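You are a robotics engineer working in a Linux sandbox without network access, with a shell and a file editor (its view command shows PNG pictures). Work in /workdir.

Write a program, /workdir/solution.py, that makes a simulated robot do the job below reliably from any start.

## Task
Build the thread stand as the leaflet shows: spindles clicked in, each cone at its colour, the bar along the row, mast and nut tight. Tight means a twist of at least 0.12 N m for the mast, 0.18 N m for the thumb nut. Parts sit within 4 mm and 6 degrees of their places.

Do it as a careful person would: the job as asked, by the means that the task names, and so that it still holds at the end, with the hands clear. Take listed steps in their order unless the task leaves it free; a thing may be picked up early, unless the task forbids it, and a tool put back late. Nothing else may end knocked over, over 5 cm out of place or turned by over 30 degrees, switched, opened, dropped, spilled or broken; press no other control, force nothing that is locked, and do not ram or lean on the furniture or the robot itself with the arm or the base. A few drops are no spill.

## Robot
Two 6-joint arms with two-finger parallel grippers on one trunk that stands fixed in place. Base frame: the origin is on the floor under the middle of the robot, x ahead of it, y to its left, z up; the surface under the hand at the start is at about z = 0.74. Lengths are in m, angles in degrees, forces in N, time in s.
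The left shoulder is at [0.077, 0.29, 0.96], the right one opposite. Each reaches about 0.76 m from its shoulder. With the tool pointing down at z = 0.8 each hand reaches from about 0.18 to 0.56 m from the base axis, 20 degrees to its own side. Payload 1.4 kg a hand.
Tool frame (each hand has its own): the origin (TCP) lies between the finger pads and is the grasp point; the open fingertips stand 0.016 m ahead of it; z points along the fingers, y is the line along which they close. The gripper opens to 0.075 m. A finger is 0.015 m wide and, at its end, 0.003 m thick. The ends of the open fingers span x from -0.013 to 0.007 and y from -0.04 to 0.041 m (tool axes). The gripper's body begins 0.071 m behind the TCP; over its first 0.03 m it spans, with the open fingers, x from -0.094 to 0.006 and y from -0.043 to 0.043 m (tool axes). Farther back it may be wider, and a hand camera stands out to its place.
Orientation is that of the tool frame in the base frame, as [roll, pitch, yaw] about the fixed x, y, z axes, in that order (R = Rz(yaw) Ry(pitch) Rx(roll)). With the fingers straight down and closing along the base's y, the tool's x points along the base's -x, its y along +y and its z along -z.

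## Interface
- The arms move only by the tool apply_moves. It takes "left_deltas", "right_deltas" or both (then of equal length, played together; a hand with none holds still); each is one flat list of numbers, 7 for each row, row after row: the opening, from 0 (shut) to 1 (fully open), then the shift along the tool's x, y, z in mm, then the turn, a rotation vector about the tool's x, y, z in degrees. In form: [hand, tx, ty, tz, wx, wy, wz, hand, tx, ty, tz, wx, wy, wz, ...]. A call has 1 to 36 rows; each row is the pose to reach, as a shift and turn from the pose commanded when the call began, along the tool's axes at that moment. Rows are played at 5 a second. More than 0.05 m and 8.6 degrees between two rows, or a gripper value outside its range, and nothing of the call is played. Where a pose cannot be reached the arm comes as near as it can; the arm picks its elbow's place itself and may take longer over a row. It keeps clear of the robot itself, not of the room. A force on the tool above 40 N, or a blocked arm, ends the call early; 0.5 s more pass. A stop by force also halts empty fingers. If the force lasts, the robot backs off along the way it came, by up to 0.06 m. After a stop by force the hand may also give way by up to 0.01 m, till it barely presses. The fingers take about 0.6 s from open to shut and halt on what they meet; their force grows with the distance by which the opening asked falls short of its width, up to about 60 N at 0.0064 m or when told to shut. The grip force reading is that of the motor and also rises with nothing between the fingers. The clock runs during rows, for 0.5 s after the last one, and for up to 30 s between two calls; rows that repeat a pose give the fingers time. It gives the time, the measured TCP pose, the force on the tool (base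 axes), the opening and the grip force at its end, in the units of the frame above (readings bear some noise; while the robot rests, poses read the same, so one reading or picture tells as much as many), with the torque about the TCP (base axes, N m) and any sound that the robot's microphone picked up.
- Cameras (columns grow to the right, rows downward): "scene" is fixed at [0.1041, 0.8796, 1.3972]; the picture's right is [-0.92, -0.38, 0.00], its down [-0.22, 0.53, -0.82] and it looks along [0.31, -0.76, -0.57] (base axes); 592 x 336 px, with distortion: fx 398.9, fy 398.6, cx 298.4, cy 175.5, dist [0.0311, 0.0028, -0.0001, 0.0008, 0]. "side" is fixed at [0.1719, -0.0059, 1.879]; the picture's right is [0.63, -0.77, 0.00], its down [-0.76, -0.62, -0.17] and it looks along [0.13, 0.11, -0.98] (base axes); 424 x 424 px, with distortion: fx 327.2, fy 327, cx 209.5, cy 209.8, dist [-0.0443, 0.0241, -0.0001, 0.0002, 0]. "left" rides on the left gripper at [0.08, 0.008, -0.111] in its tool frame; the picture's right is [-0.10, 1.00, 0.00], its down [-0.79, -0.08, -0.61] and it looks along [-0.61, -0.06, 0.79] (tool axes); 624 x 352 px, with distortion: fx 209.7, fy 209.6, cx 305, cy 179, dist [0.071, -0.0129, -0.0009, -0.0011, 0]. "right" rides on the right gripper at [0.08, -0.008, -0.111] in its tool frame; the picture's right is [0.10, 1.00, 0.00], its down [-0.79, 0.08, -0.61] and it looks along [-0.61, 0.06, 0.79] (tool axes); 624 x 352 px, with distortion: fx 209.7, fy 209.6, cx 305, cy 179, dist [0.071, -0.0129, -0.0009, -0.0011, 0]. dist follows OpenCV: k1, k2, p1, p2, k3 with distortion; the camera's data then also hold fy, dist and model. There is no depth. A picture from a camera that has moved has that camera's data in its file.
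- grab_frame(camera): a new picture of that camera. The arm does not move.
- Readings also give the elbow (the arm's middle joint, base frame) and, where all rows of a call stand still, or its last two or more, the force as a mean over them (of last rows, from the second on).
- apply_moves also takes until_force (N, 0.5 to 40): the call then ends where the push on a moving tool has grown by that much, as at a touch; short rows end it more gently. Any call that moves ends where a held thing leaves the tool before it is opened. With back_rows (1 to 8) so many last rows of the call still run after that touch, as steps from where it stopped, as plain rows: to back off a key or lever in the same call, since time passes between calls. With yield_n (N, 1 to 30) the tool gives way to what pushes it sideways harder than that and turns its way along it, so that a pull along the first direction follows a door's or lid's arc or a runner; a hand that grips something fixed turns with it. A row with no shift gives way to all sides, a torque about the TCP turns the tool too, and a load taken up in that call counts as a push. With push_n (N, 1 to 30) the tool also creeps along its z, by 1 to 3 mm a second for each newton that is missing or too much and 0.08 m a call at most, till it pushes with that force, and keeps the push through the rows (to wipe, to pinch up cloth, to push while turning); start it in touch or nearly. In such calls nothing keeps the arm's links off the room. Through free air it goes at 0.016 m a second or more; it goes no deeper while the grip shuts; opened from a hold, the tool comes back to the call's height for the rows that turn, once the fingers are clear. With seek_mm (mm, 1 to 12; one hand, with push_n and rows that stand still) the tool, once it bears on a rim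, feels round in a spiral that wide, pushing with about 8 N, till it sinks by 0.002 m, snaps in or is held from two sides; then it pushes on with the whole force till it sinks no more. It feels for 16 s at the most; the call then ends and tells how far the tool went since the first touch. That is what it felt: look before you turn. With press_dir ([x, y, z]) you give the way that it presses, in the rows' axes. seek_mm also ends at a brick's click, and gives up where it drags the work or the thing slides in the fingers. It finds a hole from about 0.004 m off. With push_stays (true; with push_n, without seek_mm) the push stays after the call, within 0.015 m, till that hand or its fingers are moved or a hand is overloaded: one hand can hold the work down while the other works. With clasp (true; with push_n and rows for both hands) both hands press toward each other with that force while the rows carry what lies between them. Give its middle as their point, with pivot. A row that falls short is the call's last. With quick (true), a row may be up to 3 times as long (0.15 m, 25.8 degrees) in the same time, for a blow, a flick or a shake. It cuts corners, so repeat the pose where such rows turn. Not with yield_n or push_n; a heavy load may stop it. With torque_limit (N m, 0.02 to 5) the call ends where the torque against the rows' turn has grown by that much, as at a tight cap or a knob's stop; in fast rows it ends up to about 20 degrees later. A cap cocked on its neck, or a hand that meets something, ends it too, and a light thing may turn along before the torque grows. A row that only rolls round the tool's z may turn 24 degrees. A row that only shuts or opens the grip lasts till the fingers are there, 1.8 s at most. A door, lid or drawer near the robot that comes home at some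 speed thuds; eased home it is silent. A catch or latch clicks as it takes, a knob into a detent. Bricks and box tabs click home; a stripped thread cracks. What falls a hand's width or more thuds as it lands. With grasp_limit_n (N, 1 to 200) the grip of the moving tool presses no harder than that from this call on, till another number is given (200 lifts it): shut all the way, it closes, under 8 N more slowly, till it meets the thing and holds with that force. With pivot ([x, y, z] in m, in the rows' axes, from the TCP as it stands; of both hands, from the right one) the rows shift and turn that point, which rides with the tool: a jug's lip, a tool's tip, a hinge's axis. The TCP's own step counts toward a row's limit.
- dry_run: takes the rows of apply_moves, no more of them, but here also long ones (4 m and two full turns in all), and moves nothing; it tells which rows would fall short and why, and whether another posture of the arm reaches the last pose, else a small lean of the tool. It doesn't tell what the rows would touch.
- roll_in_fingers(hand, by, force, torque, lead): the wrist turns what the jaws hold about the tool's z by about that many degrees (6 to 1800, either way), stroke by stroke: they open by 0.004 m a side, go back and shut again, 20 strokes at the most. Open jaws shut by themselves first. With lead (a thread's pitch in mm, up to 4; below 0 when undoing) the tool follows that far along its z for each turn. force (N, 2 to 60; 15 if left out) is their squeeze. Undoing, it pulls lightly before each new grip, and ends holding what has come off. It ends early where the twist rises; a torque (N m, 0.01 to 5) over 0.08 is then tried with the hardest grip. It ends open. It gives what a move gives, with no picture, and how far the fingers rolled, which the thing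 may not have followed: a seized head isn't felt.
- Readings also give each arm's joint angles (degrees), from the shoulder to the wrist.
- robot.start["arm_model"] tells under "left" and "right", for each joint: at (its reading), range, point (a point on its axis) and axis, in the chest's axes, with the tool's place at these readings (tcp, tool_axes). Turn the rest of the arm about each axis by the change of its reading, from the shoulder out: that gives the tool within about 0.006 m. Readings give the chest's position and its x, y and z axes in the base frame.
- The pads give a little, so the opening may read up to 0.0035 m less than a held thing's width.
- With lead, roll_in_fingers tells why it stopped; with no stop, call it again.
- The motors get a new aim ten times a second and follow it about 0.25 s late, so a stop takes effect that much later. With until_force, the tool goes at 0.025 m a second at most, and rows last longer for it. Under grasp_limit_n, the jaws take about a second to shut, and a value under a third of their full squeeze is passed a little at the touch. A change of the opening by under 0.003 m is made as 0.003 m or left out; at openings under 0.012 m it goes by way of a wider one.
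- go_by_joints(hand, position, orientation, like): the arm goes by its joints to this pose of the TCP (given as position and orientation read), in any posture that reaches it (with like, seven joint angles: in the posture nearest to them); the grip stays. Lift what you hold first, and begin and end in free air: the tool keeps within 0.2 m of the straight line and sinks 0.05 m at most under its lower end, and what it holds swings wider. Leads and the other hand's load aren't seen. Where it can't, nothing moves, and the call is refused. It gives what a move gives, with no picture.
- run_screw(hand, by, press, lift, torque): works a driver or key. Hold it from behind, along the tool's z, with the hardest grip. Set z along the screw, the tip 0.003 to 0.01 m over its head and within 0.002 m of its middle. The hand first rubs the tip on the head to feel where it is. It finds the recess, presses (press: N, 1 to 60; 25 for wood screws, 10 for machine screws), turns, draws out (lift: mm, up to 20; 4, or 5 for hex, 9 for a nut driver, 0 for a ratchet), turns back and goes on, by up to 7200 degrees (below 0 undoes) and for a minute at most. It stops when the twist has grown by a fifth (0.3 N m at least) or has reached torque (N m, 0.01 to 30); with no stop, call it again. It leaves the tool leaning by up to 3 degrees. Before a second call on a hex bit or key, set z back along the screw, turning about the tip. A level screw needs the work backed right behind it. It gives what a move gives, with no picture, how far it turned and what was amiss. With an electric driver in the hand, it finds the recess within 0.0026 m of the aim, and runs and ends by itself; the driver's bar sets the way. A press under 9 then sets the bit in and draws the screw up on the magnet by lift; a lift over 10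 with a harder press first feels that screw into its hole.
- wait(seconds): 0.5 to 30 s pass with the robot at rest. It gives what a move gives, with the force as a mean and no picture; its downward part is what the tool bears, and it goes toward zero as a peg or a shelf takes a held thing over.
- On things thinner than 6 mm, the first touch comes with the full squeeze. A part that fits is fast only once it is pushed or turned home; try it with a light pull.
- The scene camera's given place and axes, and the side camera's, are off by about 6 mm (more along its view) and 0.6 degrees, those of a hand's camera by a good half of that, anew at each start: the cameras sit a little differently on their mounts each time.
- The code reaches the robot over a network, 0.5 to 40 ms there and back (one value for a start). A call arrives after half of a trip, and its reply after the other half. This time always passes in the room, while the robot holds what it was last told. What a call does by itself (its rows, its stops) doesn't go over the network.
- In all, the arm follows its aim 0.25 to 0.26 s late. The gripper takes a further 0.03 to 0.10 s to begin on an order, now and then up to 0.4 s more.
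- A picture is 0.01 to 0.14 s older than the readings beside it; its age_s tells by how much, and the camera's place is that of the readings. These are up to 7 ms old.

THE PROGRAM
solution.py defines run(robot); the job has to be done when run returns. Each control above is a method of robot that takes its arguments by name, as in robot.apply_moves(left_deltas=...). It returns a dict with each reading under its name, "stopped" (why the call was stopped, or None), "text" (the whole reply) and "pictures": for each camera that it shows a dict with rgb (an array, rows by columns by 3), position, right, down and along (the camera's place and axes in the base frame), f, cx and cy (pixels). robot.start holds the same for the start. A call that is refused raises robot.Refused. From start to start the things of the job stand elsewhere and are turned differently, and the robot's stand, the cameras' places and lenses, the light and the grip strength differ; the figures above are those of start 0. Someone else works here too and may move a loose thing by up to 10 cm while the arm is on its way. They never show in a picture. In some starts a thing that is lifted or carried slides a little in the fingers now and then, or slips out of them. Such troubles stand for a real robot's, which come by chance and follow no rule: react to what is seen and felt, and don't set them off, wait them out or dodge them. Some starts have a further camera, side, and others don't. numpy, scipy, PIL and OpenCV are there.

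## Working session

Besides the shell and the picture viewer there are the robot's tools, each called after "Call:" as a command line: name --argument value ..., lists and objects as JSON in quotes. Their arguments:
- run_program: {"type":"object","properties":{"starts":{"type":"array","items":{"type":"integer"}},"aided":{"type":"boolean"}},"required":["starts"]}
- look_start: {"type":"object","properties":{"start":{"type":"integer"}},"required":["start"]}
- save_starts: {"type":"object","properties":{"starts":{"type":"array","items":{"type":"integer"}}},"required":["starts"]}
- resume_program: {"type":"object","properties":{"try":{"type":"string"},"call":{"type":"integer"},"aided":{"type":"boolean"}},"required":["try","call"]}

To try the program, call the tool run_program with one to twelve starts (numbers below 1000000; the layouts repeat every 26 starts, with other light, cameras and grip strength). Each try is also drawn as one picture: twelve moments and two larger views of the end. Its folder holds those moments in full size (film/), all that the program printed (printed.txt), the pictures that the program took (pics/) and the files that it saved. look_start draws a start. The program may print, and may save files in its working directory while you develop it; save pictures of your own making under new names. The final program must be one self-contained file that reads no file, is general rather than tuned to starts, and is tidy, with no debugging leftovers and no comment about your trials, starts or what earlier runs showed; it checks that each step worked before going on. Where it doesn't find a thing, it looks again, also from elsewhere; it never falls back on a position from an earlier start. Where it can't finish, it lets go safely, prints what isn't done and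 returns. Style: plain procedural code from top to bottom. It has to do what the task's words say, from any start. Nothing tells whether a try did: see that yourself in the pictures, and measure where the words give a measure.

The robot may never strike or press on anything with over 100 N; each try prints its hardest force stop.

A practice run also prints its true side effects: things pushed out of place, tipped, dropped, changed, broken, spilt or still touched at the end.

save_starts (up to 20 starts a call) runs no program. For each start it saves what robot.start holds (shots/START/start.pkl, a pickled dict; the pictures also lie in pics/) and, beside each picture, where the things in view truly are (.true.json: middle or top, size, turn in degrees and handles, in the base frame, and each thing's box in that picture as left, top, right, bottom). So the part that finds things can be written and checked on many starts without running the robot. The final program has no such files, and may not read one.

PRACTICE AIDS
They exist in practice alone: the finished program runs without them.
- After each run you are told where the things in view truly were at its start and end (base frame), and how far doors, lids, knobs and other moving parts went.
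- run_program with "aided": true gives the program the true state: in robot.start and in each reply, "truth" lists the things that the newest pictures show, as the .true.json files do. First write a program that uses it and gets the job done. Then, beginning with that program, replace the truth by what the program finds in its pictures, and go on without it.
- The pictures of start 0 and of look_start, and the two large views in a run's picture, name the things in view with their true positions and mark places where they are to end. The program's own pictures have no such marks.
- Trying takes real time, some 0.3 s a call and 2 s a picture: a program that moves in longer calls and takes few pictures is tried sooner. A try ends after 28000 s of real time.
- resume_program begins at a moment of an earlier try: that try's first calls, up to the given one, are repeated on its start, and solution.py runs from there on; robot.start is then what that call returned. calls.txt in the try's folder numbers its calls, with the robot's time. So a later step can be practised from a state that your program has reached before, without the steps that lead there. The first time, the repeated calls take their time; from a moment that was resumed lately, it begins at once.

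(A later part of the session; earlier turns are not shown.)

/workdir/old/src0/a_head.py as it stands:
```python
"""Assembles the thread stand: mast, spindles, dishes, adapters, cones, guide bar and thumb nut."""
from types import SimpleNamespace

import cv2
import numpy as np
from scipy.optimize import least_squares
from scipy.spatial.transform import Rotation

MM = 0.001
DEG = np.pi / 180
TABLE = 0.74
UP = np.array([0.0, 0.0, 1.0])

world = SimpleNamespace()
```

```bash
cd /workdir; cat t5a.txt | tail -3; for s in 11 13 23; do echo == $s; grep -E "PRINT|DROP|pose |TAKE|ASSEMBLE|SET DOWN|STOP|SEATED|Trace|Error|plan " runs/047_start$s/log.txt | grep -v "borne 0.[0-2].* [-0-9.]*(" | sed 's/  */ /g; s/\[ /[/g' | cut -c1-200; done
```

```text
19  mas r45/1 spi r40/1 l40/1 r30/0 l30/0 dis r40/1 l40/1 l25/0 r-15/3 ada r40/1 l40/1 l25/0 l25/0 con [bar r35 L-7 to [0.44 0.05] 90] l5/1 l5/2 l25/0 l25/0 bar r35/3 nut r40/2 85
21  mas l50/2 spi r40/1 l40/1 l30/0 r35/0 dis r40/1 l40/1 l25/0 r25/0 ada l40/1 r45/2 l25/0 l25/0 con l5/2 l10/2 l25/0 l30/0 bar r45/3 nut r45/4 101
23  mas r45/1 spi r40/1 l40/1 r35/0 l35/1 dis r40/1 l40/1 r25/0 l30/0 ada l40/1 l10/2 l25/0 l30/0 con l40/2 l55/3 l25/0 l25/1 bar r40/3 nut r40/3 70
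== 11
 60 187.3 plan mast [509.15 -232.61 750. ] 0.0 cost 0.4
 60 187.3 TAKE mast None right sense 0 at 190 pitch 30 lean 0 draw 0 yaw 9
 72 224.6 ASSEMBLE mast 0.0 yaw 69 cost 0.2
 73 227.9 DROP mast [520. -350. 860.]
 74 229.6 PRINT setback: the way is beyond the reach of the right arm
 103 309.4 pose mast [471. -141. 753.] stencil 0.69 lies [464.45 -258.09 762.71] [0.06 1. 0. ] borne 0.46 2.1(L86) -1.5(L-91) -2.8(L-93) -7.0(L-92) -7.3(L-92) -7.3(L85)
 103 309.4 pose mast [468. -99. 762.] stencil 0.58 lies [477.39 -1.3 759.99] [-0.05 -1. 0.06] borne 0.48 -8.9(L-93) -10.2(L-92) -12.4(L-92) -12.4(L88) -12.4(L-92) -12.5(L88)
 103 309.4 pose mast [633. -129. 762.] stencil 0.52 lies [630.59 -25.69 772.71] [0.02 -1. -0.01] borne 0.39 -3.2(L-89) -5.7(L-87) -7.3(L93) -7.6(L-88) -9.8(L91) -10.6(L92)
 103 309.4 pose mast [324. 21. 753.] stencil 0.51 lies [326.6 149.78 762.93] [-0.03 -1. 0. ] borne 0.30 -18.2(L-91) -20.8(L87) -21.3(L-92) -23.0(L87) -23.3(L-91) -23.7(L87)
 103 309.4 pose mast [648. 45. 740.] stencil 0.50 lies [636.58 -67.65 749.69] [0.09 1. 0. ] borne 0.37 -8.8(L85) -9.5(L-94) -10.5(L84) -11.3(L86) -14.9(L-93) -16.8(L85)
 103 309.4 pose mast [321. -21. 762.] stencil 0.49 lies [331.59 106.43 772.19] [-0.05 -1. 0. ] borne 0.35 -13.1(L-93) -16.4(L87) -17.9(L-92) -18.5(L-92) -18.6(L-93) -20.9(L87)
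 103 309.4 pose mast [639. -87. 753.] stencil 0.49 lies [637.45 -214.68 762.92] [-0. 1. 0.] borne 0.37 -4.9(L90) -8.6(L91) -10.4(L-87) -10.6(L91) -11.3(L88) -13.0(L-87)
 103 309.4 pose mast [465. -183. 762.] stencil 0.49 lies [452.91 -308.27 772.67] [0.07 1. -0.01] borne 0.34 -13.3(L86) -13.6(L-92) -14.2(L-92) -14.7(L-93) -15.5(L86) -19.4(L88)
 117 371.5 pose mast [471. -141. 753.] stencil 0.69 lies [492.35 -18.82 748.62] [-0.21 -0.97 0.11] borne 0.41 -20.0(L-102) -28.6(L-95) -31.9(L-99) -32.3(L-94) -40.6(L-94) -43.9(L-98)
 125 396.7 PRINT setback: no mast is in sight
 153 460.3 pose mast [471. -132. 762.] stencil 0.55 lies [467.37 -19.23 771.67] [-0. -1. 0.] borne 0.47 4.5(L-90) 1.5(L86) -1.1(L-90) -2.0(L86) -2.4(L-93) -4.4(L-91)
 153 460.3 pose mast [648. 36. 740.] stencil 0.53 lies [637.91 -77.49 749.72] [0.09 1. 0. ] borne 0.34 -8.3(L85) -9.3(L-93) -9.8(L-94) -10.3(L-94) -15.8(L85) -17.2(L-93)
 153 460.3 pose mast [645. -9. 740.] stencil 0.49 lies [635.66 -123.5 750.27] [0.06 1. -0. ] borne 0.31 -9.6(L86) -10.3(L86) -10.5(L84) -13.1(L-94) -15.4(L-93) -15.9(L85)
 153 460.3 pose mast [642. -51. 740.] stencil 0.49 lies [656.62 51.89 749.63] [-0.12 -0.99 0. ] borne 0.38 0.4(L-97) -2.1(L86) -3.1(L83) -4.3(L-97) -6.7(L83) -8.2(L82)
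 153 460.3 pose mast [471. -174. 753.] stencil 0.49 lies [477.54 -46.76 763.22] [-0.06 -1. -0. ] borne 0.45 -3.9(L-93) -9.6(L87) -10.0(L-92) -13.3(L-93) -13.6(L86) -16.7(L-96)
 153 460.3 pose mast [639. -105. 740.] stencil 0.49 lies [642.65 9.31 750.52] [-0.05 -1. -0. ] borne 0.34 -5.7(L-93) -7.9(L-93) -8.3(L86) -8.4(L-93) -8.7(L87) -9.6(L85)
 153 460.3 pose mast [528. -141. 762.] stencil 0.49 lies [531.41 -260.29 757.13] [-0.01 1. 0.07] borne 0.45 -8.8(L91) -10.2(L87) -14.1(L-92) -15.3(L-92) -15.4(L88) -15.5(L-91)
 153 460.3 pose mast [321. -42. 762.] stencil 0.49 lies [316.69 -169.64 771.82] [0.06 1. 0. ] borne 0.31 -12.3(L86) -15.1(L87) -16.2(L-93) -20.0(L85) -20.0(L87) -20.2(L-93)
 163 497.9 pose mast [471. -132. 762.] stencil 0.55 lies [467.13 -247.13 773.39] [0.05 1. -0.01] borne 0.40 -35.0(L87) -35.6(L-92) -40.9(L86) -42.2(L88) -42.7(L-92) -46.2(L-91)
 171 517.3 pose mast [471. -174. 753.] stencil 0.49 lies [472.5 -48.95 761.68] [-0.07 -1. 0.01] borne 0.32 -50.9(L-94) -53.4(L-93) -54.3(L-88) -56.2(L-87) -57.6(L-95) -63.7(L-93)
 179 544.0 PRINT setback: no mast is in sight
 208 608.6 pose mast [471. -138. 753.] stencil 0.70 lies [466.1 -253.9 762.68] [0.05 1. 0. ] borne 0.51 5.9(L87) 0.1(L90) -2.3(L-92) -2.4(L87) -5.1(L-92) -5.4(L90)
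 208 608.6 pose mast [471. -96. 762.] stencil 0.61 lies [463.25 -202.39 772.61] [0.05 1. -0.01] borne 0.46 -8.6(L87) -10.1(L87) -10.5(L86) -10.8(L86) -11.5(L88) -11.7(L-92)
 208 608.6 pose mast [471. -180. 753.] stencil 0.58 lies [468.64 -275.31 762.41] [0.03 1. 0. ] borne 0.47 -10.1(L88) -10.3(L-92) -10.8(L-92) -11.4(L86) -11.7(L-92) -11.7(L-92)
 208 608.6 pose mast [633. -126. 762.] stencil 0.52 lies [632.2 -0.94 764.09] [0. -1. 0.05] borne 0.42 -6.2(L-90) -7.3(L-86) -9.3(L97) -9.3(L95) -10.0(L-84) -10.7(L96)
 208 608.6 pose mast [651. 57. 740.] stencil 0.51 lies [637.6 -69.53 750.41] [0.1 1. -0. ] borne 0.30 -10.1(L84) -11.6(L85) -12.8(L-94) -13.0(L-94) -15.8(L85) -16.4(L-93)
 208 608.6 pose mast [528. -138. 762.] stencil 0.50 lies [526.81 -258.56 761.75] [0.05 1. 0. ] borne 0.57 2.1(L87) 1.9(L87) -6.2(L-92) -8.4(L87) -10.9(L87) -11.2(L-92)
 208 608.6 pose mast [639. -75. 753.] stencil 0.48 lies [641.26 -178.44 762.74] [-0.04 1. 0. ] borne 0.37 -5.5(L92) -6.6(L92) -10.6(L92) -12.4(L-86) -13.9(L-86) -14.4(L87)
 216 651.8 pose mast [528. -138. 762.] stencil 0.50 lies [519.7 -267.36 773.75] [0.01 1. 0.02] borne 0.31 -26.2(L89) -28.9(L88) -31.1(L88) -31.6(L89) -32.9(L89) -33.3(L-91)
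 222 669.8 pose mast [471. -138. 753.] stencil 0.70 lies [476.79 -25.83 760.84] [-0.05 -1. 0.01] borne 0.33 -36.5(L-93) -38.1(L88) -38.8(L-92) -40.0(L88) -40.2(L-92) -43.6(L87)
 230 688.9 pose mast [471. -180. 753.] stencil 0.58 lies [471.6 -317.43 754.45] [-0.1 0.99 0.09] borne 0.31 -45.0(L95) -57.1(L-93) -57.4(L-92) -58.2(L-93) -60.9(L-89) -62.7(L87)
 230 688.9 PRINT setback: no mast is in sight
 261 759.8 pose mast [471. -138. 753.] stencil 0.65 lies [467.75 -251.05 763.21] [0.05 1. -0. ] borne 0.46 -6.8(L87) -10.2(L-93) -10.5(L-93) -10.9(L88) -11.2(L89) -11.9(L86)
 261 759.8 pose mast [471. -96. 762.] stencil 0.52 lies [473.46 33.13 771.72] [-0.05 -1. -0. ] borne 0.34 -15.9(L-93) -17.7(L-90) -18.8(L87) -18.9(L89) -19.8(L88) -21.5(L-91)
 261 759.8 pose mast [471. -180. 753.] stencil 0.52 lies [476.74 -52.92 762.84] [-0.04 -1. 0. ] borne 0.43 -13.6(L-92) -15.2(L88) -17.3(L-92) -18.5(L90) -20.1(L87) -20.9(L-92)
 261 759.8 pose mast [651. 54. 740.] stencil 0.50 lies [640.78 -51.56 750.17] [0.05 1. -0. ] borne 0.36 -11.1(L87) -14.0(L-94) -14.1(L84) -14.2(L84) -18.6(L-93) -20.0(L-94)
 261 759.8 pose mast [636. -126. 762.] stencil 0.50 lies [651.45 -241.47 772.78] [-0.13 0.99 -0.01] borne 0.37 -2.4(L97) -4.4(L96) -6.5(L-86) -7.4(L-82) -8.1(L97) -8.4(L93)
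 261 759.8 pose mast [321. -45. 762.] stencil 0.49 lies [315.53 -170.61 771.93] [0.06 1. 0. ] borne 0.36 -7.9(L87) -13.3(L87) -13.6(L-92) -16.6(L-93) -17.0(L-92) -17.9(L88)
 261 759.8 pose mast [528. -141. 762.] stencil 0.48 lies [540.25 -28.28 755.65] [-0.05 -1. 0.03] borne 0.53 -5.0(L-93) -7.4(L86) -8.6(L86) -10.3(L88) -13.1(L-93) -17.1(L88)
 267 794.3 pose mast [471. -138. 753.] stencil 0.65 lies [475.54 -12.4 761.99] [-0.04 -1. 0. ] borne 0.35 -28.7(L-92) -30.1(L89) -32.1(L90) -32.2(L-94) -32.6(L87) -32.9(L-93)
 275 813.7 pose mast [471. -180. 753.] stencil 0.52 lies [467.48 -51.59 763.37] [-0.06 -1. 0.02] borne 0.33 -55.0(L-93) -55.2(L-86) -57.1(L-92) -57.4(L-93) -58.6(L-93) -60.1(L-90)
 275 813.7 PRINT setback: no mast is in sight
 307 883.7 pose mast [471. -138. 753.] stencil 0.60 lies [466.51 -254.84 762.32] [0.05 1. 0.01] borne 0.45 -1.4(L87) -1.7(L-92) -2.7(L-91) -5.0(L-92) -6.4(L-92) -6.4(L89)
 307 883.7 pose mast [471. -96. 762.] stencil 0.51 lies [469.26 27.94 771.78] [-0.01 -1. 0. ] borne 0.40 -3.3(L-90) -6.2(L-91) -7.2(L-93) -7.3(L-91) -8.0(L-92) -9.7(L-92)
 307 883.7 pose mast [528. -138. 762.] stencil 0.49 lies [524.6 -258.8 765.45] [0.06 1. -0.02] borne 0.50 -2.4(L86) -8.0(L-91) -9.0(L87) -9.9(L88) -10.9(L-92) -12.2(L-92)
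 307 883.7 pose mast [633. -123. 762.] stencil 0.49 lies [642.1 -229.88 771.66] [-0.09 1. 0. ] borne 0.38 -0.5(L95) -3.1(L-88) -5.4(L-88) -7.5(L-87) -7.7(L97) -8.3(L94)
 307 883.7 pose mast [639. -81. 740.] stencil 0.47 lies [628.25 -190.8 749.76] [0.09 1. 0. ] borne 0.36 -3.3(L85) -3.9(L-93) -4.3(L85) -4.5(L-95) -9.3(L85) -10.8(L-95)
 321 944.5 pose mast [471. -138. 753.] stencil 0.60 lies [468.66 -255.52 760.2 ] [0.03 1. 0.01] borne 0.35 -33.2(L88) -37.4(L86) -39.5(L87) -40.6(L88) -41.3(L-92) -41.4(L-94)
 329 965.3 pose mast [471. -96. 762.] stencil 0.51 lies [471.23 -211.75 772.11] [0.03 1. 0. ] borne 0.40 -39.7(L88) -39.7(L89) -43.5(L87) -44.9(L88) -45.2(L89) -47.7(L88)
 329 965.3 PRINT setback: no mast is in sight
== 13
 59 186.9 plan mast [583.93 -175.45 750. ] 0.0 cost 0.7
 59 186.9 TAKE mast None right sense 0 at 190 pitch 35 lean 0 draw 0 yaw 13
 70 223.0 ASSEMBLE mast 0.0 yaw 68 cost 0.2
 71 227.1 DROP mast [520. -350. 860.]
 72 228.9 PRINT setback: the way is beyond the reach of the right arm
 109 323.9 pose mast [627. -333. 740.] stencil 0.61 lies [746.69 -339.35 745.19] [-1. -0.04 0.02] borne 0.60 21.7(L-178) 21.4(L3) 17.8(L1) 11.5(L3) 10.9(L1) 5.7(L-179)
 109 323.9 pose mast [522. -99. 762.] stencil 0.61 lies [486.68 21.32 771.14] [0.26 -0.97 0. ] borne 0.38 -8.9(L-75) -10.6(L-78) -11.9(L104) -13.2(L100) -13.6(L-76) -14.2(L-76)
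 109 323.9 pose mast [510. -54. 762.] stencil 0.55 lies [540.55 -182.19 772.19] [-0.25 0.97 -0. ] borne 0.37 -14.1(L104) -16.4(L104) -17.9(L103) -18.6(L103) -18.6(L-75) -18.9(L104)
 109 323.9 pose mast [579. -84. 762.] stencil 0.54 lies [608.23 -195.82 760.4 ] [-0.22 0.98 0.01] borne 0.59 4.1(L103) -5.2(L102) -10.1(L-76) -12.4(L-80) -15.0(L-77) -15.9(L102)
 109 323.9 pose mast [669. -330. 740.] stencil 0.53 lies [538.94 -340.42 750.2 ] [1. -0.01 -0.07] borne 0.45 -0.1(L-1) -8.7(L4) -10.9(L4) -12.4(L4) -16.5(L2) -23.8(L4)
 109 323.9 pose mast [339. -42. 762.] stencil 0.53 lies [335.24 -168.95 772.94] [0.06 1. -0. ] borne 0.34 -7.0(L86) -11.8(L85) -13.5(L88) -14.7(L-92) -15.8(L87) -19.2(L-94)
 109 323.9 pose mast [336. -87. 762.] stencil 0.51 lies [329.24 -212.76 772.28] [0.06 1. -0. ] borne 0.34 -19.6(L86) -20.7(L-92) -22.7(L-93) -22.9(L-93) -23.2(L86) -23.9(L-90)
 109 323.9 pose mast [585. -333. 740.] stencil 0.51 lies [716.81 -332.37 744.92] [-0.99 -0.1 0.03] borne 0.41 -6.2(L-174) -16.5(L-175) -16.7(L-175) -26.1(L5) -27.3(L-175) -27.4(L5)
 137 423.7 PRINT setback: no mast is in sight
 166 489.7 pose mast [627. -333. 740.] stencil 0.66 lies [521.93 -341.27 751.66] [1. 0.02 -0.02] borne 0.55 23.2(L1) 19.6(L0) 12.8(L1) 12.5(L-179) 12.0(L-179) 9.2(L1)
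 166 489.7 pose mast [669. -330. 740.] stencil 0.54 lies [550.33 -338.24 751.58] [1. 0.08 -0.02] borne 0.35 -8.7(L4) -13.4(L4) -13.4(L6) -14.8(L4) -19.3(L-175) -19.3(L-174)
 166 489.7 pose mast [576. -78. 762.] stencil 0.53 lies [607.11 -195.68 760.61] [-0.21 0.98 0.01] borne 0.55 2.1(L102) -5.8(L102) -8.6(L100) -10.3(L-76) -11.0(L101) -11.5(L102)
 166 489.7 pose mast [585. -333. 740.] stencil 0.52 lies [716.03 -328.28 752.29] [-1. -0.08 -0.02] borne 0.55 13.9(L-175) 8.8(L-177) -0.3(L-178) -1.1(L-174) -6.0(L5) -10.4(L-175)
 166 489.7 pose mast [291. 36. 762.] stencil 0.51 lies [315.29 136.95 770.24] [-0.21 -0.98 0.01] borne 0.31 -12.0(L-102) -20.5(L-102) -21.7(L-102) -23.3(L-102) -24.1(L78) -26.1(L78)
 166 489.7 pose mast [522. -99. 762.] stencil 0.50 lies [541.9 -201.53 772.88] [-0.24 0.97 -0.01] borne 0.44 -5.4(L104) -6.1(L-74) -7.4(L103) -7.8(L104) -8.0(L-75) -8.7(L-75)
 166 489.7 pose mast [660. 9. 740.] stencil 0.49 lies [661.06 -106.52 750.72] [0. 1. -0.01] borne 0.35 -4.9(L90) -6.8(L-88) -7.6(L92) -10.1(L-90) -10.6(L-90) -10.7(L90)
 166 489.7 pose mast [660. -174. 762.] stencil 0.49 lies [641.36 -61.9 772.47] [0.15 -0.99 -0.01] borne 0.37 -4.6(L-81) -6.6(L96) -11.4(L-82) -12.2(L98) -12.8(L-81) -14.6(L-82)
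 176 533.0 pose mast [627. -333. 740.] stencil 0.66 lies [512.12 -339.33 749.15] [1. 0.05 0. ] borne 0.31 -26.4(L3) -29.2(L4) -31.2(L3) -32.1(L3) -35.6(L4) -36.1(L3)
 195 592.3 PRINT setback: no mast is in sight
 228 670.6 pose mast [630. -330. 740.] stencil 0.57 lies [518.8 -338.77 749.48] [1. 0.03 0. ] borne 0.50 14.2(L2) 12.1(L0) 4.7(L-178) 1.2(L-178) -7.8(L3) -10.2(L-176)
 228 670.6 pose mast [522. -96. 762.] stencil 0.56 lies [485.71 23.23 772.82] [0.27 -0.96 -0.01] borne 0.45 0.0(L-74) -5.8(L-76) -8.2(L104) -8.2(L104) -8.4(L106) -9.1(L-74)
 228 670.6 pose mast [579. -84. 762.] stencil 0.54 lies [606.45 -194.14 762.27] [-0.2 0.98 -0.01] borne 0.60 2.2(L101) 2.0(L102) -7.7(L102) -10.4(L-78) -10.9(L102) -11.9(L-77)
 228 670.6 pose mast [663. -21. 740.] stencil 0.50 lies [659.98 82.05 750.42] [0.02 -1. -0. ] borne 0.35 -5.8(L-89) -11.0(L-88) -11.3(L-88) -13.9(L91) -14.9(L93) -15.5(L91)
 228 670.6 pose mast [336. -90. 762.] stencil 0.50 lies [348.09 35.51 771.96] [-0.03 -1. -0.03] borne 0.36 -10.5(L-92) -11.7(L-90) -12.4(L-91) -14.0(L88) -16.7(L-91) -17.2(L88)
 236 713.3 pose mast [579. -84. 762.] stencil 0.54 lies [607.65 -209.75 772.42] [-0.22 0.97 -0. ] borne 0.32 -24.7(L103) -26.7(L-77) -28.9(L-76) -29.2(L102) -30.5(L102) -36.3(L102)
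 256 762.5 pose mast [522. -96. 762.] stencil 0.56 lies [499.88 4.55 771.19] [0.24 -0.97 0.01] borne 0.38 -40.5(L-76) -41.5(L104) -42.7(L104) -48.3(L-76) -48.9(L-79) -49.2(L104)
 256 762.5 PRINT setback: no mast is in sight
 287 836.5 pose mast [336. -90. 762.] stencil 0.58 lies [342.37 39.16 772.79] [-0.02 -1. -0.01] borne 0.33 -8.4(L-91) -11.7(L-91) -12.2(L89) -13.7(L88) -16.0(L-91) -17.0(L-93)
 287 836.5 pose mast [519. -90. 762.] stencil 0.58 lies [490.26 9.84 770.88] [0.25 -0.97 0.01] borne 0.47 -3.4(L-76) -5.6(L-74) -7.1(L-75) -8.3(L-75) -10.5(L104) -12.8(L103)
 287 836.5 pose mast [339. -39. 762.] stencil 0.55 lies [333.38 -156.8 772.24] [0.06 1. 0. ] borne 0.35 -8.2(L87) -10.1(L87) -15.6(L-94) -18.1(L-93) -19.7(L86) -20.0(L-94)
 287 836.5 pose mast [576. -78. 762.] stencil 0.55 lies [608.08 -195.97 759.77] [-0.22 0.98 0.01] borne 0.55 0.3(L103) -1.7(L-77) -12.6(L-77) -14.0(L102) -15.0(L103) -19.5(L101)
 287 836.5 pose mast [630. -330. 740.] stencil 0.52 lies [749.82 -336.67 743.33] [-1. -0.06 0. ] borne 0.54 11.7(L-177) 7.6(L2) -0.1(L-176) -6.4(L-176) -9.9(L2) -11.8(L-176)
 287 836.5 pose mast [654. 9. 747.] stencil 0.51 lies [650.9 -118.05 756.93] [0.01 1. 0. ] borne 0.38 -4.3(L89) -10.7(L-89) -11.4(L90) -11.5(L87) -11.7(L-88) -13.5(L-87)
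 315 929.9 pose mast [519. -90. 762.] stencil 0.58 lies [548.68 -201.02 772.72] [-0.22 0.97 -0.01] borne 0.38 -39.9(L103) -46.2(L104) -47.7(L-75) -48.8(L102) -51.3(L-79) -52.4(L104)
 315 929.9 PRINT setback: no mast is in sight
 345 1000.9 pose mast [627. -330. 740.] stencil 0.61 lies [750.18 -343.19 743.2 ] [-1. -0.02 0.01] borne 0.53 8.5(L-179) 3.9(L1) 2.6(L-178) -0.3(L3) -1.1(L-175) -10.6(L-178)
 345 1000.9 pose mast [519. -90. 762.] stencil 0.55 lies [539.42 -197.3 771.24] [-0.21 0.98 0. ] borne 0.40 -7.6(L102) -9.0(L102) -9.6(L-78) -9.7(L-75) -10.2(L102) -10.3(L-78)
 345 1000.9 pose mast [666. -177. 753.] stencil 0.54 lies [671.58 -282.17 761.58] [-0.08 1. 0.01] borne 0.37 -5.5(L95) -8.4(L-83) -8.4(L-82) -9.0(L95) -11.5(L97) -12.6(L96)
 345 1000.9 pose mast [576. -81. 762.] stencil 0.53 lies [607.94 -196.45 759.48] [-0.21 0.98 0.01] borne 0.50 -1.0(L102) -3.0(L103) -8.1(L102) -16.7(L-77) -17.8(L100) -19.8(L-78)
 345 1000.9 pose mast [669. -330. 740.] stencil 0.51 lies [790.28 -327.81 746.03] [-1. -0.09 -0.01] borne 0.42 -2.9(L-175) -6.9(L4) -8.1(L6) -9.2(L5) -10.3(L6) -12.1(L-176)
 345 1000.9 pose mast [585. -333. 740.] stencil 0.51 lies [715.87 -327.41 751.12] [-1. -0.08 -0.01] borne 0.41 -4.4(L-175) -8.1(L-173) -10.7(L-177) -12.2(L-176) -13.2(L5) -15.3(L5)
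 345 1000.9 pose mast [336. -90. 762.] stencil 0.50 lies [343.28 24.16 777.49] [0.01 -1. -0.09] borne 0.38 -9.1(L-90) -15.9(L89) -19.1(L90) -19.3(L-91) -23.8(L-90) -28.0(L-90)
 373 1093.7 PRINT setback: no mast is in sight
== 23
 59 180.7 plan mast [539.06 -127.61 750. ] 0.0 cost 1.2
 59 180.7 TAKE mast None right sense 0 at 190 pitch 45 lean 0 draw 0 yaw 20
 68 212.0 ASSEMBLE mast 0.0 yaw 87 cost 0.5
 69 215.1 DROP mast [520. -200. 860.]
 72 222.7 PRINT setback: dev drop
 103 295.1 pose mast [510. -27. 753.] stencil 0.73 lies [525.36 84.49 763.22] [-0.14 -0.99 -0. ] borne 0.55 4.6(L-98) 2.2(L82) 0.8(L-98) 0.1(L-98) -0.3(L83) -1.8(L-97)
 103 295.1 pose mast [504. -69. 753.] stencil 0.62 lies [519.26 41.31 762.47] [-0.13 -0.99 0.01] borne 0.62 7.6(L-97) 7.2(L-97) 6.0(L84) 2.2(L-97) 1.3(L84) 1.1(L84)
 103 295.1 pose mast [354. 87. 753.] stencil 0.59 lies [355.93 214.95 762.86] [-0. -1. 0.] borne 0.36 -8.9(L-90) -13.5(L-91) -17.2(L89) -17.4(L-90) -17.8(L-91) -17.9(L89)
 103 295.1 pose mast [354. 129. 753.] stencil 0.55 lies [354.82 13.15 762.75] [0. 1. 0.] borne 0.38 -9.4(L90) -10.6(L90) -10.8(L89) -10.8(L-90) -12.3(L-89) -13.6(L-90)
 103 295.1 pose mast [516. 18. 753.] stencil 0.55 lies [501.28 -101.28 763.04] [0.13 0.99 -0. ] borne 0.55 -3.8(L83) -3.9(L83) -7.5(L82) -8.3(L-98) -8.4(L84) -9.9(L83)
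 103 295.1 pose mast [567. -33. 762.] stencil 0.53 lies [546.13 -162.65 772.22] [0.12 0.99 -0. ] borne 0.48 -1.0(L83) -4.7(L81) -7.0(L-98) -7.4(L82) -7.6(L81) -11.2(L-97)
 103 295.1 pose mast [351. 42. 762.] stencil 0.53 lies [351.29 157.23 771.27] [0.01 -1. 0.01] borne 0.33 -9.3(L-89) -10.0(L-89) -11.4(L-90) -13.0(L-90) -15.8(L90) -16.9(L90)
 103 295.1 pose mast [669. -42. 762.] stencil 0.51 lies [650.36 81.89 771.91] [0.13 -0.99 -0. ] borne 0.36 -9.3(L-82) -14.2(L-78) -14.2(L81) -16.9(L90) -18.5(L-84) -18.8(L96)
 111 336.9 pose mast [504. -69. 753.] stencil 0.62 lies [489.05 -184.19 762.38] [0.1 0.99 0. ] borne 0.35 -22.0(L84) -25.6(L84) -27.7(L84) -31.1(L-97) -32.3(L84) -34.1(L84)
 118 357.9 pose mast [510. -27. 753.] stencil 0.73 lies [533.73 77.45 752.72] [-0.27 -0.96 0.1 ] borne 0.41 -26.1(L-105) -33.1(L-103) -33.6(L-102) -36.3(L-104) -37.7(L-102) -38.8(L-101)
 125 378.9 pose mast [516. 18. 753.] stencil 0.55 lies [527.98 123.86 760.28] [-0.18 -0.98 0.03] borne 0.31 -48.6(L-100) -49.6(L-102) -49.9(L-103) -50.6(L-100) -50.9(L-103) -53.8(L-101)
 125 378.9 pose adapter [606. 246. 740.] stencil 0.88 lies [587.63 233.26 756.91] [0.84 0.54 -0.07] borne 0.44 1.8(L33) -0.5(L-153) -0.6(L-137) -2.3(L-94) -2.3(L49) -2.9(L128)
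 125 378.9 pose adapter [573. 219. 753.] stencil 0.88 lies [581.43 226.06 768.5 ] [-0.77 -0.64 -0.07] borne 0.38 -2.3(L-140) -4.1(L36) -5.2(L64) -8.2(L35) -10.7(L62) -11.1(L-138)
 125 378.9 pose adapter [633. 345. 740.] stencil 0.87 stands [616.33 328.93 740. ] [-0. -0. 1.] borne 0.58 8.8(S-126) 2.1(S-126) -0.4(L9) -2.0(L35) -3.2(L-143) -3.3(L-125)
 136 420.9 PRINT setback: no mast is in sight
 164 488.2 pose mast [351. 48. 762.] stencil 0.55 lies [363.24 150.32 767.36] [-0.06 -1. 0.07] borne 0.38 -13.0(L-94) -15.5(L88) -16.0(L87) -17.7(L-93) -18.1(L-92) -18.7(L87)
 164 488.2 pose mast [564. -45. 762.] stencil 0.53 lies [546.28 -171.94 771.85] [0.12 0.99 0. ] borne 0.47 -3.2(L83) -3.4(L82) -9.1(L81) -9.9(L81) -11.6(L81) -13.9(L85)
 164 488.2 pose mast [510. -33. 747.] stencil 0.52 lies [525.19 80.07 757.04] [-0.09 -1. -0. ] borne 0.45 5.6(L-95) 3.3(L85) -1.0(L-97) -2.7(L-96) -4.2(L84) -6.5(L-96)
 164 488.2 pose mast [354. 96. 762.] stencil 0.52 lies [356.43 -19.02 772.37] [-0.01 1. -0. ] borne 0.31 -17.1(L90) -18.8(L90) -19.8(L-90) -20.0(L-90) -21.4(L91) -21.5(L-89)
 164 488.2 pose mast [351. 6. 762.] stencil 0.52 lies [350.72 133.28 771.55] [0. -1. 0.] borne 0.32 -5.9(L-90) -12.1(L89) -12.4(L-91) -13.2(L-91) -18.0(L-92) -18.3(L89)
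 164 488.2 pose mast [663. 0. 740.] stencil 0.51 lies [651.37 114.25 750.17] [0.1 -0.99 -0. ] borne 0.38 -4.7(L-84) -5.0(L94) -5.3(L94) -9.0(L-84) -10.0(L96) -12.6(L98)
 164 488.2 pose mast [669. -45. 762.] stencil 0.50 lies [647.86 83.68 772.88] [0.15 -0.99 -0.01] borne 0.36 -6.9(L-81) -8.0(L-79) -12.2(L99) -12.7(L97) -16.8(L-83) -16.8(L-82)
 164 488.2 pose mast [636. -204. 740.] stencil 0.49 lies [523.52 -194.63 751.22] [0.99 -0.12 -0.01] borne 0.48 12.1(L-7) 8.2(L-7) 8.2(L-8) 7.8(L173) 6.7(L-8) 6.3(L173)
 187 576.0 PRINT setback: no mast is in sight
 218 648.6 pose mast [510. -30. 753.] stencil 0.57 lies [497.34 -144.56 762.5 ] [0.12 0.99 0. ] borne 0.53 3.4(L83) 1.6(L-95) -1.0(L82) -1.8(L-96) -3.6(L-97) -3.6(L-95)
 218 648.6 pose mast [354. 69. 753.] stencil 0.52 lies [357.39 185.02 763.14] [-0.02 -1. -0. ] borne 0.32 -11.7(L-91) -13.1(L-90) -13.8(L-91) -17.4(L-90) -18.1(L89) -18.3(L89)
 218 648.6 pose mast [564. -48. 762.] stencil 0.51 lies [545.81 -153.61 771.44] [0.14 0.99 0. ] borne 0.45 -1.9(L82) -6.0(L82) -6.4(L83) -11.8(L-97) -12.3(L-98) -12.6(L-97)
 218 648.6 pose mast [354. 111. 753.] stencil 0.50 lies [355.69 227.4 762.64] [0.01 -1. 0. ] borne 0.37 -5.7(L-90) -13.7(L-89) -17.1(L88) -18.9(L88) -20.9(L89) -21.4(L-91)
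 218 648.6 pose mast [669. -42. 762.] stencil 0.49 lies [641.47 82.13 772.77] [0.22 -0.98 -0.04] borne 0.40 -6.5(L-77) -7.5(L-81) -12.8(L82) -14.8(L92) -15.2(L93) -17.3(L94)
 218 648.6 pose mast [501. -69. 762.] stencil 0.48 lies [513.7 47.81 771.99] [-0.12 -0.99 0. ] borne 0.55 -0.8(L-97) -0.8(L83) -3.3(L-97) -5.2(L83) -7.0(L82) -7.1(L-97)
 218 648.6 pose mast [351. 27. 762.] stencil 0.47 lies [352.8 150.19 771.54] [0. -1. 0.01] borne 0.37 -0.6(L-90) -0.7(L90) -8.2(L90) -8.3(L-93) -11.7(L91) -11.7(L-91)
 228 688.3 pose mast [501. -69. 762.] stencil 0.48 lies [516.54 48.71 773.88] [-0.13 -0.99 0.01] borne 0.36 -37.2(L-97) -44.9(L83) -47.1(L-98) -52.2(L-96) -52.6(L-98) -56.2(L83)
 235 709.0 pose mast [510. -30. 753.] stencil 0.57 lies [531.77 75.63 753.88] [-0.25 -0.97 0.08] borne 0.39 -31.4(L-104) -31.8(L-103) -38.8(L-102) -39.3(L-100) -45.0(L-100) -47.2(L-100)
 243 735.1 pose mast [564. -48. 762.] stencil 0.51 lies [550.23 -173.73 771.45] [0.13 0.99 0.01] borne 0.42 -12.3(L82) -18.3(L-98) -19.0(L-96) -27.8(L79) -28.1(L-95) -30.4(L80)
 243 735.1 pose adapter [609. 51. 762.] stencil 0.62 lies [624.55 34.6 779.09] [-0.68 0.73 -0.06] borne 0.32 -4.4(L132) -4.8(L99) -5.2(L-28) -7.1(L77) -7.8(L127) -9.2(L169)
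 243 735.1 pose adapter [633. 345. 740.] stencil 0.87 lies [608.51 321.85 757.64] [0.93 0.35 -0.07] borne 0.32 -1.4(L20) -3.9(L-136) -4.4(L52) -5.1(L-31) -5.1(L-63) -5.5(L-120)
 261 806.1 PRINT setback: no mast is in sight
 294 880.7 pose mast [510. -30. 753.] stencil 0.66 lies [525.28 72.17 763. ] [-0.15 -0.99 -0. ] borne 0.44 -3.4(L-99) -4.1(L81) -4.8(L-98) -5.3(L-98) -6.6(L82) -8.2(L83)
 294 880.7 pose mast [501. -69. 762.] stencil 0.56 lies [487.7 -168.22 771.85] [0.11 0.99 0. ] borne 0.46 -9.0(L83) -10.0(L-97) -10.4(L-97) -10.4(L-98) -11.8(L85) -12.7(L-97)
 294 880.7 pose mast [567. -39. 762.] stencil 0.55 lies [544.34 -154.91 772.32] [0.16 0.99 -0. ] borne 0.45 -1.2(L81) -5.2(L82) -6.1(L83) -12.9(L-93) -14.0(L-99) -14.6(L-98)
 294 880.7 pose mast [354. 69. 753.] stencil 0.53 lies [357.34 172.36 763.07] [-0.02 -1. -0. ] borne 0.34 -11.0(L-91) -15.8(L90) -16.4(L-91) -16.6(L-91) -17.1(L89) -19.1(L89)
 294 880.7 pose mast [513. 12. 762.] stencil 0.51 lies [495.61 -91.8 772.21] [0.13 0.99 -0. ] borne 0.47 -9.4(L82) -9.6(L82) -10.7(L83) -11.1(L-98) -13.5(L-98) -14.3(L81)
 294 880.7 pose mast [351. 27. 762.] stencil 0.51 lies [352.51 131.5 772.49] [0.02 -1. -0. ] borne 0.31 -11.3(L-89) -13.7(L-89) -15.5(L-89) -15.9(L90) -16.2(L90) -16.7(L-89)
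 294 880.7 pose mast [672. -36. 753.] stencil 0.50 lies [696.68 -145.98 762.95] [-0.23 0.97 0. ] borne 0.37 -4.0(L103) -5.0(L105) -7.9(L-76) -8.2(L107) -8.8(L105) -9.4(L-82)
 294 880.7 pose mast [645. 219. 740.] stencil 0.48 lies [676.76 124.5 749.8 ] [-0.31 0.95 -0. ] borne 0.42 6.5(L108) 2.2(L-69) 1.2(L108) -1.2(L107) -3.3(L-71) -4.1(L107)
 302 919.6 pose mast [513. 12. 762.] stencil 0.51 lies [496.26 -90.36 773.47] [0.15 0.99 -0.01] borne 0.38 -28.7(L81) -32.6(L82) -32.7(L-98) -35.2(L85) -35.9(L-96) -36.0(L83)
 312 942.8 pose mast [501. -69. 762.] stencil 0.56 lies [515.91 30.82 775.28] [-0.11 -0.99 -0.01] borne 0.43 -34.1(L-96) -44.6(L-96) -47.1(L-97) -54.1(L-97) -59.5(L84) -61.3(L84)
 320 968.4 pose mast [567. -39. 762.] stencil 0.55 lies [537.2 -135.23 779.41] [0.29 0.96 -0.06] borne 0.37 -18.4(L73) -22.6(L80) -25.8(L79) -28.9(L78) -30.0(L-100) -32.9(L78)
 320 968.4 PRINT setback: no mast is in sight
 352 1041.9 pose mast [510. -30. 753.] stencil 0.64 lies [526. 79.41 762.8 ] [-0.14 -0.99 0. ] borne 0.53 4.2(L-98) 4.0(L-100) -2.1(L-100) -3.5(L-98) -4.0(L-99) -4.8(L82)
 352 1041.9 pose mast [354. 69. 753.] stencil 0.54 lies [354.48 172.28 763.94] [0. -1. -0.01] borne 0.32 -13.4(L-90) -14.6(L89) -15.8(L-90) -17.2(L-90) -17.3(L89) -18.6(L90)
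 352 1041.9 pose mast [504. -72. 753.] stencil 0.54 lies [520.44 54.93 764.14] [-0.12 -0.99 -0.01] borne 0.51 -6.1(L-97) -7.5(L-97) -12.0(L-95) -13.1(L-97) -13.9(L-96) -14.5(L83)
 352 1041.9 pose mast [564. -45. 762.] stencil 0.53 lies [546.86 -172.75 770.7 ] [0.11 0.99 0.01] borne 0.47 -2.0(L84) -6.6(L83) -8.5(L-97) -9.5(L82) -9.8(L-98) -10.3(L-97)
 352 1041.9 pose mast [669. -45. 762.] stencil 0.53 lies [645.25 78.55 772.11] [0.23 -0.97 -0.06] borne 0.37 -14.2(L-77) -17.4(L-82) -18.5(L83) -20.5(L90) -21.7(L-87) -23.7(L-85)
 352 1041.9 pose mast [351. 27. 762.] stencil 0.53 lies [352.11 -77.91 772.3 ] [-0. 1. -0.] borne 0.34 -5.8(L90) -13.9(L-89) -15.0(L90) -15.6(L-90) -16.0(L-90) -16.3(L91)
 352 1041.9 pose mast [639. -210. 740.] stencil 0.51 lies [531.01 -202.72 751.41] [0.99 -0.1 -0.01] borne 0.57 32.6(L-6) 30.1(L-6) 30.1(L-6) 28.9(L-6) 23.7(L174) 16.1(L174)
 362 1086.6 pose mast [639. -210. 740.] stencil 0.51 lies [534.85 -202.55 747.55] [0.99 -0.1 -0.02] borne 0.59 23.2(L-6) 6.6(L-6) 5.5(L-6) 0.2(L-6) -4.8(L-6) -8.6(L-6)
 362 1086.6 plan mast [534.85 -202.55 747.55] 0.0 cost 50.0
 362 1086.6 PRINT setback: no mast can be brought to its seat
```

```bash
cd /workdir; ls; wc -l src/*.py; cat src/a_head.py
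```

```text
an1.py
an2.py
an3.py
basefit.py
brief.sh
build.py
cal2.py
calfit.py
cam.py
carve.py
col1.py
crop.py
e1.py
e10.py
e11.py
e12.py
e13.py
e14.py
e15.py
e2.py
e3.py
e4.py
e5.py
e6.py
e7.py
e8.py
e9.py
e_1.py
e_2.py
e_3.py
e_4.py
e_5.py
fake.py
fing.pkl
fing.py
hull0.npy
hull1.npy
kin.py
lay.py
lg.sh
lib0.py
lib1.py
lint.py
m_drop.py
m_tmp.py
meas.py
mk.py
models.pkl
mon.sh
mont.py
off.py
old
p1.py
p2.py
p3.py
p4.py
pics
plan.py
play.py
plot.py
rp.py
runs
shots
show.py
solution.py
src
start0
stiff.py
t1.py
t10.py
t11.py
t2.py
t3.py
t4.py
t5.py
t5a.txt
t6.py
t7.py
t8.py
t9.py
t_s.py
t_survey.py
u1.py
u10.py
u11.py
u12.py
u13.py
u14.py
u15.py
u16.py
u17.py
u18.py
u19.py
u2.py
u20.py
u21.py
u22.py
u23.py
u3.py
u4.py
u5.py
u6.py
u7.py
u8.py
u9.py
v
w1.py
w2.py
w2_043_start16.pkl
w2_043_start19.pkl
w2a.txt
w2b.txt
w3.py
w4.py
    31 src/a_head.py
   138 src/b_kin.py
   138 src/c_motion.py
   261 src/d_room.py
   263 src/e_sight.py
   159 src/f_find.py
   263 src/g_survey.py
   262 src/h_plan.py
   553 src/i_steps.py
   131 src/j_run.py
    55 src/x_dev.py
  2254 total
"""Builds the thread stand: mast, spindles, dishes, adapters, cones, guide bar and thumb nut.

The hand cameras survey the table and calibrate both arms on the base plate. Each part is then
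found by its outline, gripped, measured in the fingers, steered to its seat by sight and checked.
Lengths are in m and angles in rad, except in the tables of shapes, which are in mm.
"""
from functools import cache
from types import SimpleNamespace

import cv2
import numpy as np
from scipy.optimize import linear_sum_assignment
from scipy.sparse.csgraph import dijkstra
from scipy.spatial import ConvexHull, cKDTree
from scipy.spatial.transform import Rotation

MM = 0.001
DEG = np.pi / 180
TABLE = 0.74
WIDEST = 0.075
UP = np.array([0.0, 0.0, 1.0])

world = SimpleNamespace()


class Setback(Exception):
    """A step did not go as planned, and things may not be where they were."""


class Miss(Setback):
    """A part did not go onto its seat; it is still in the fingers."""
```

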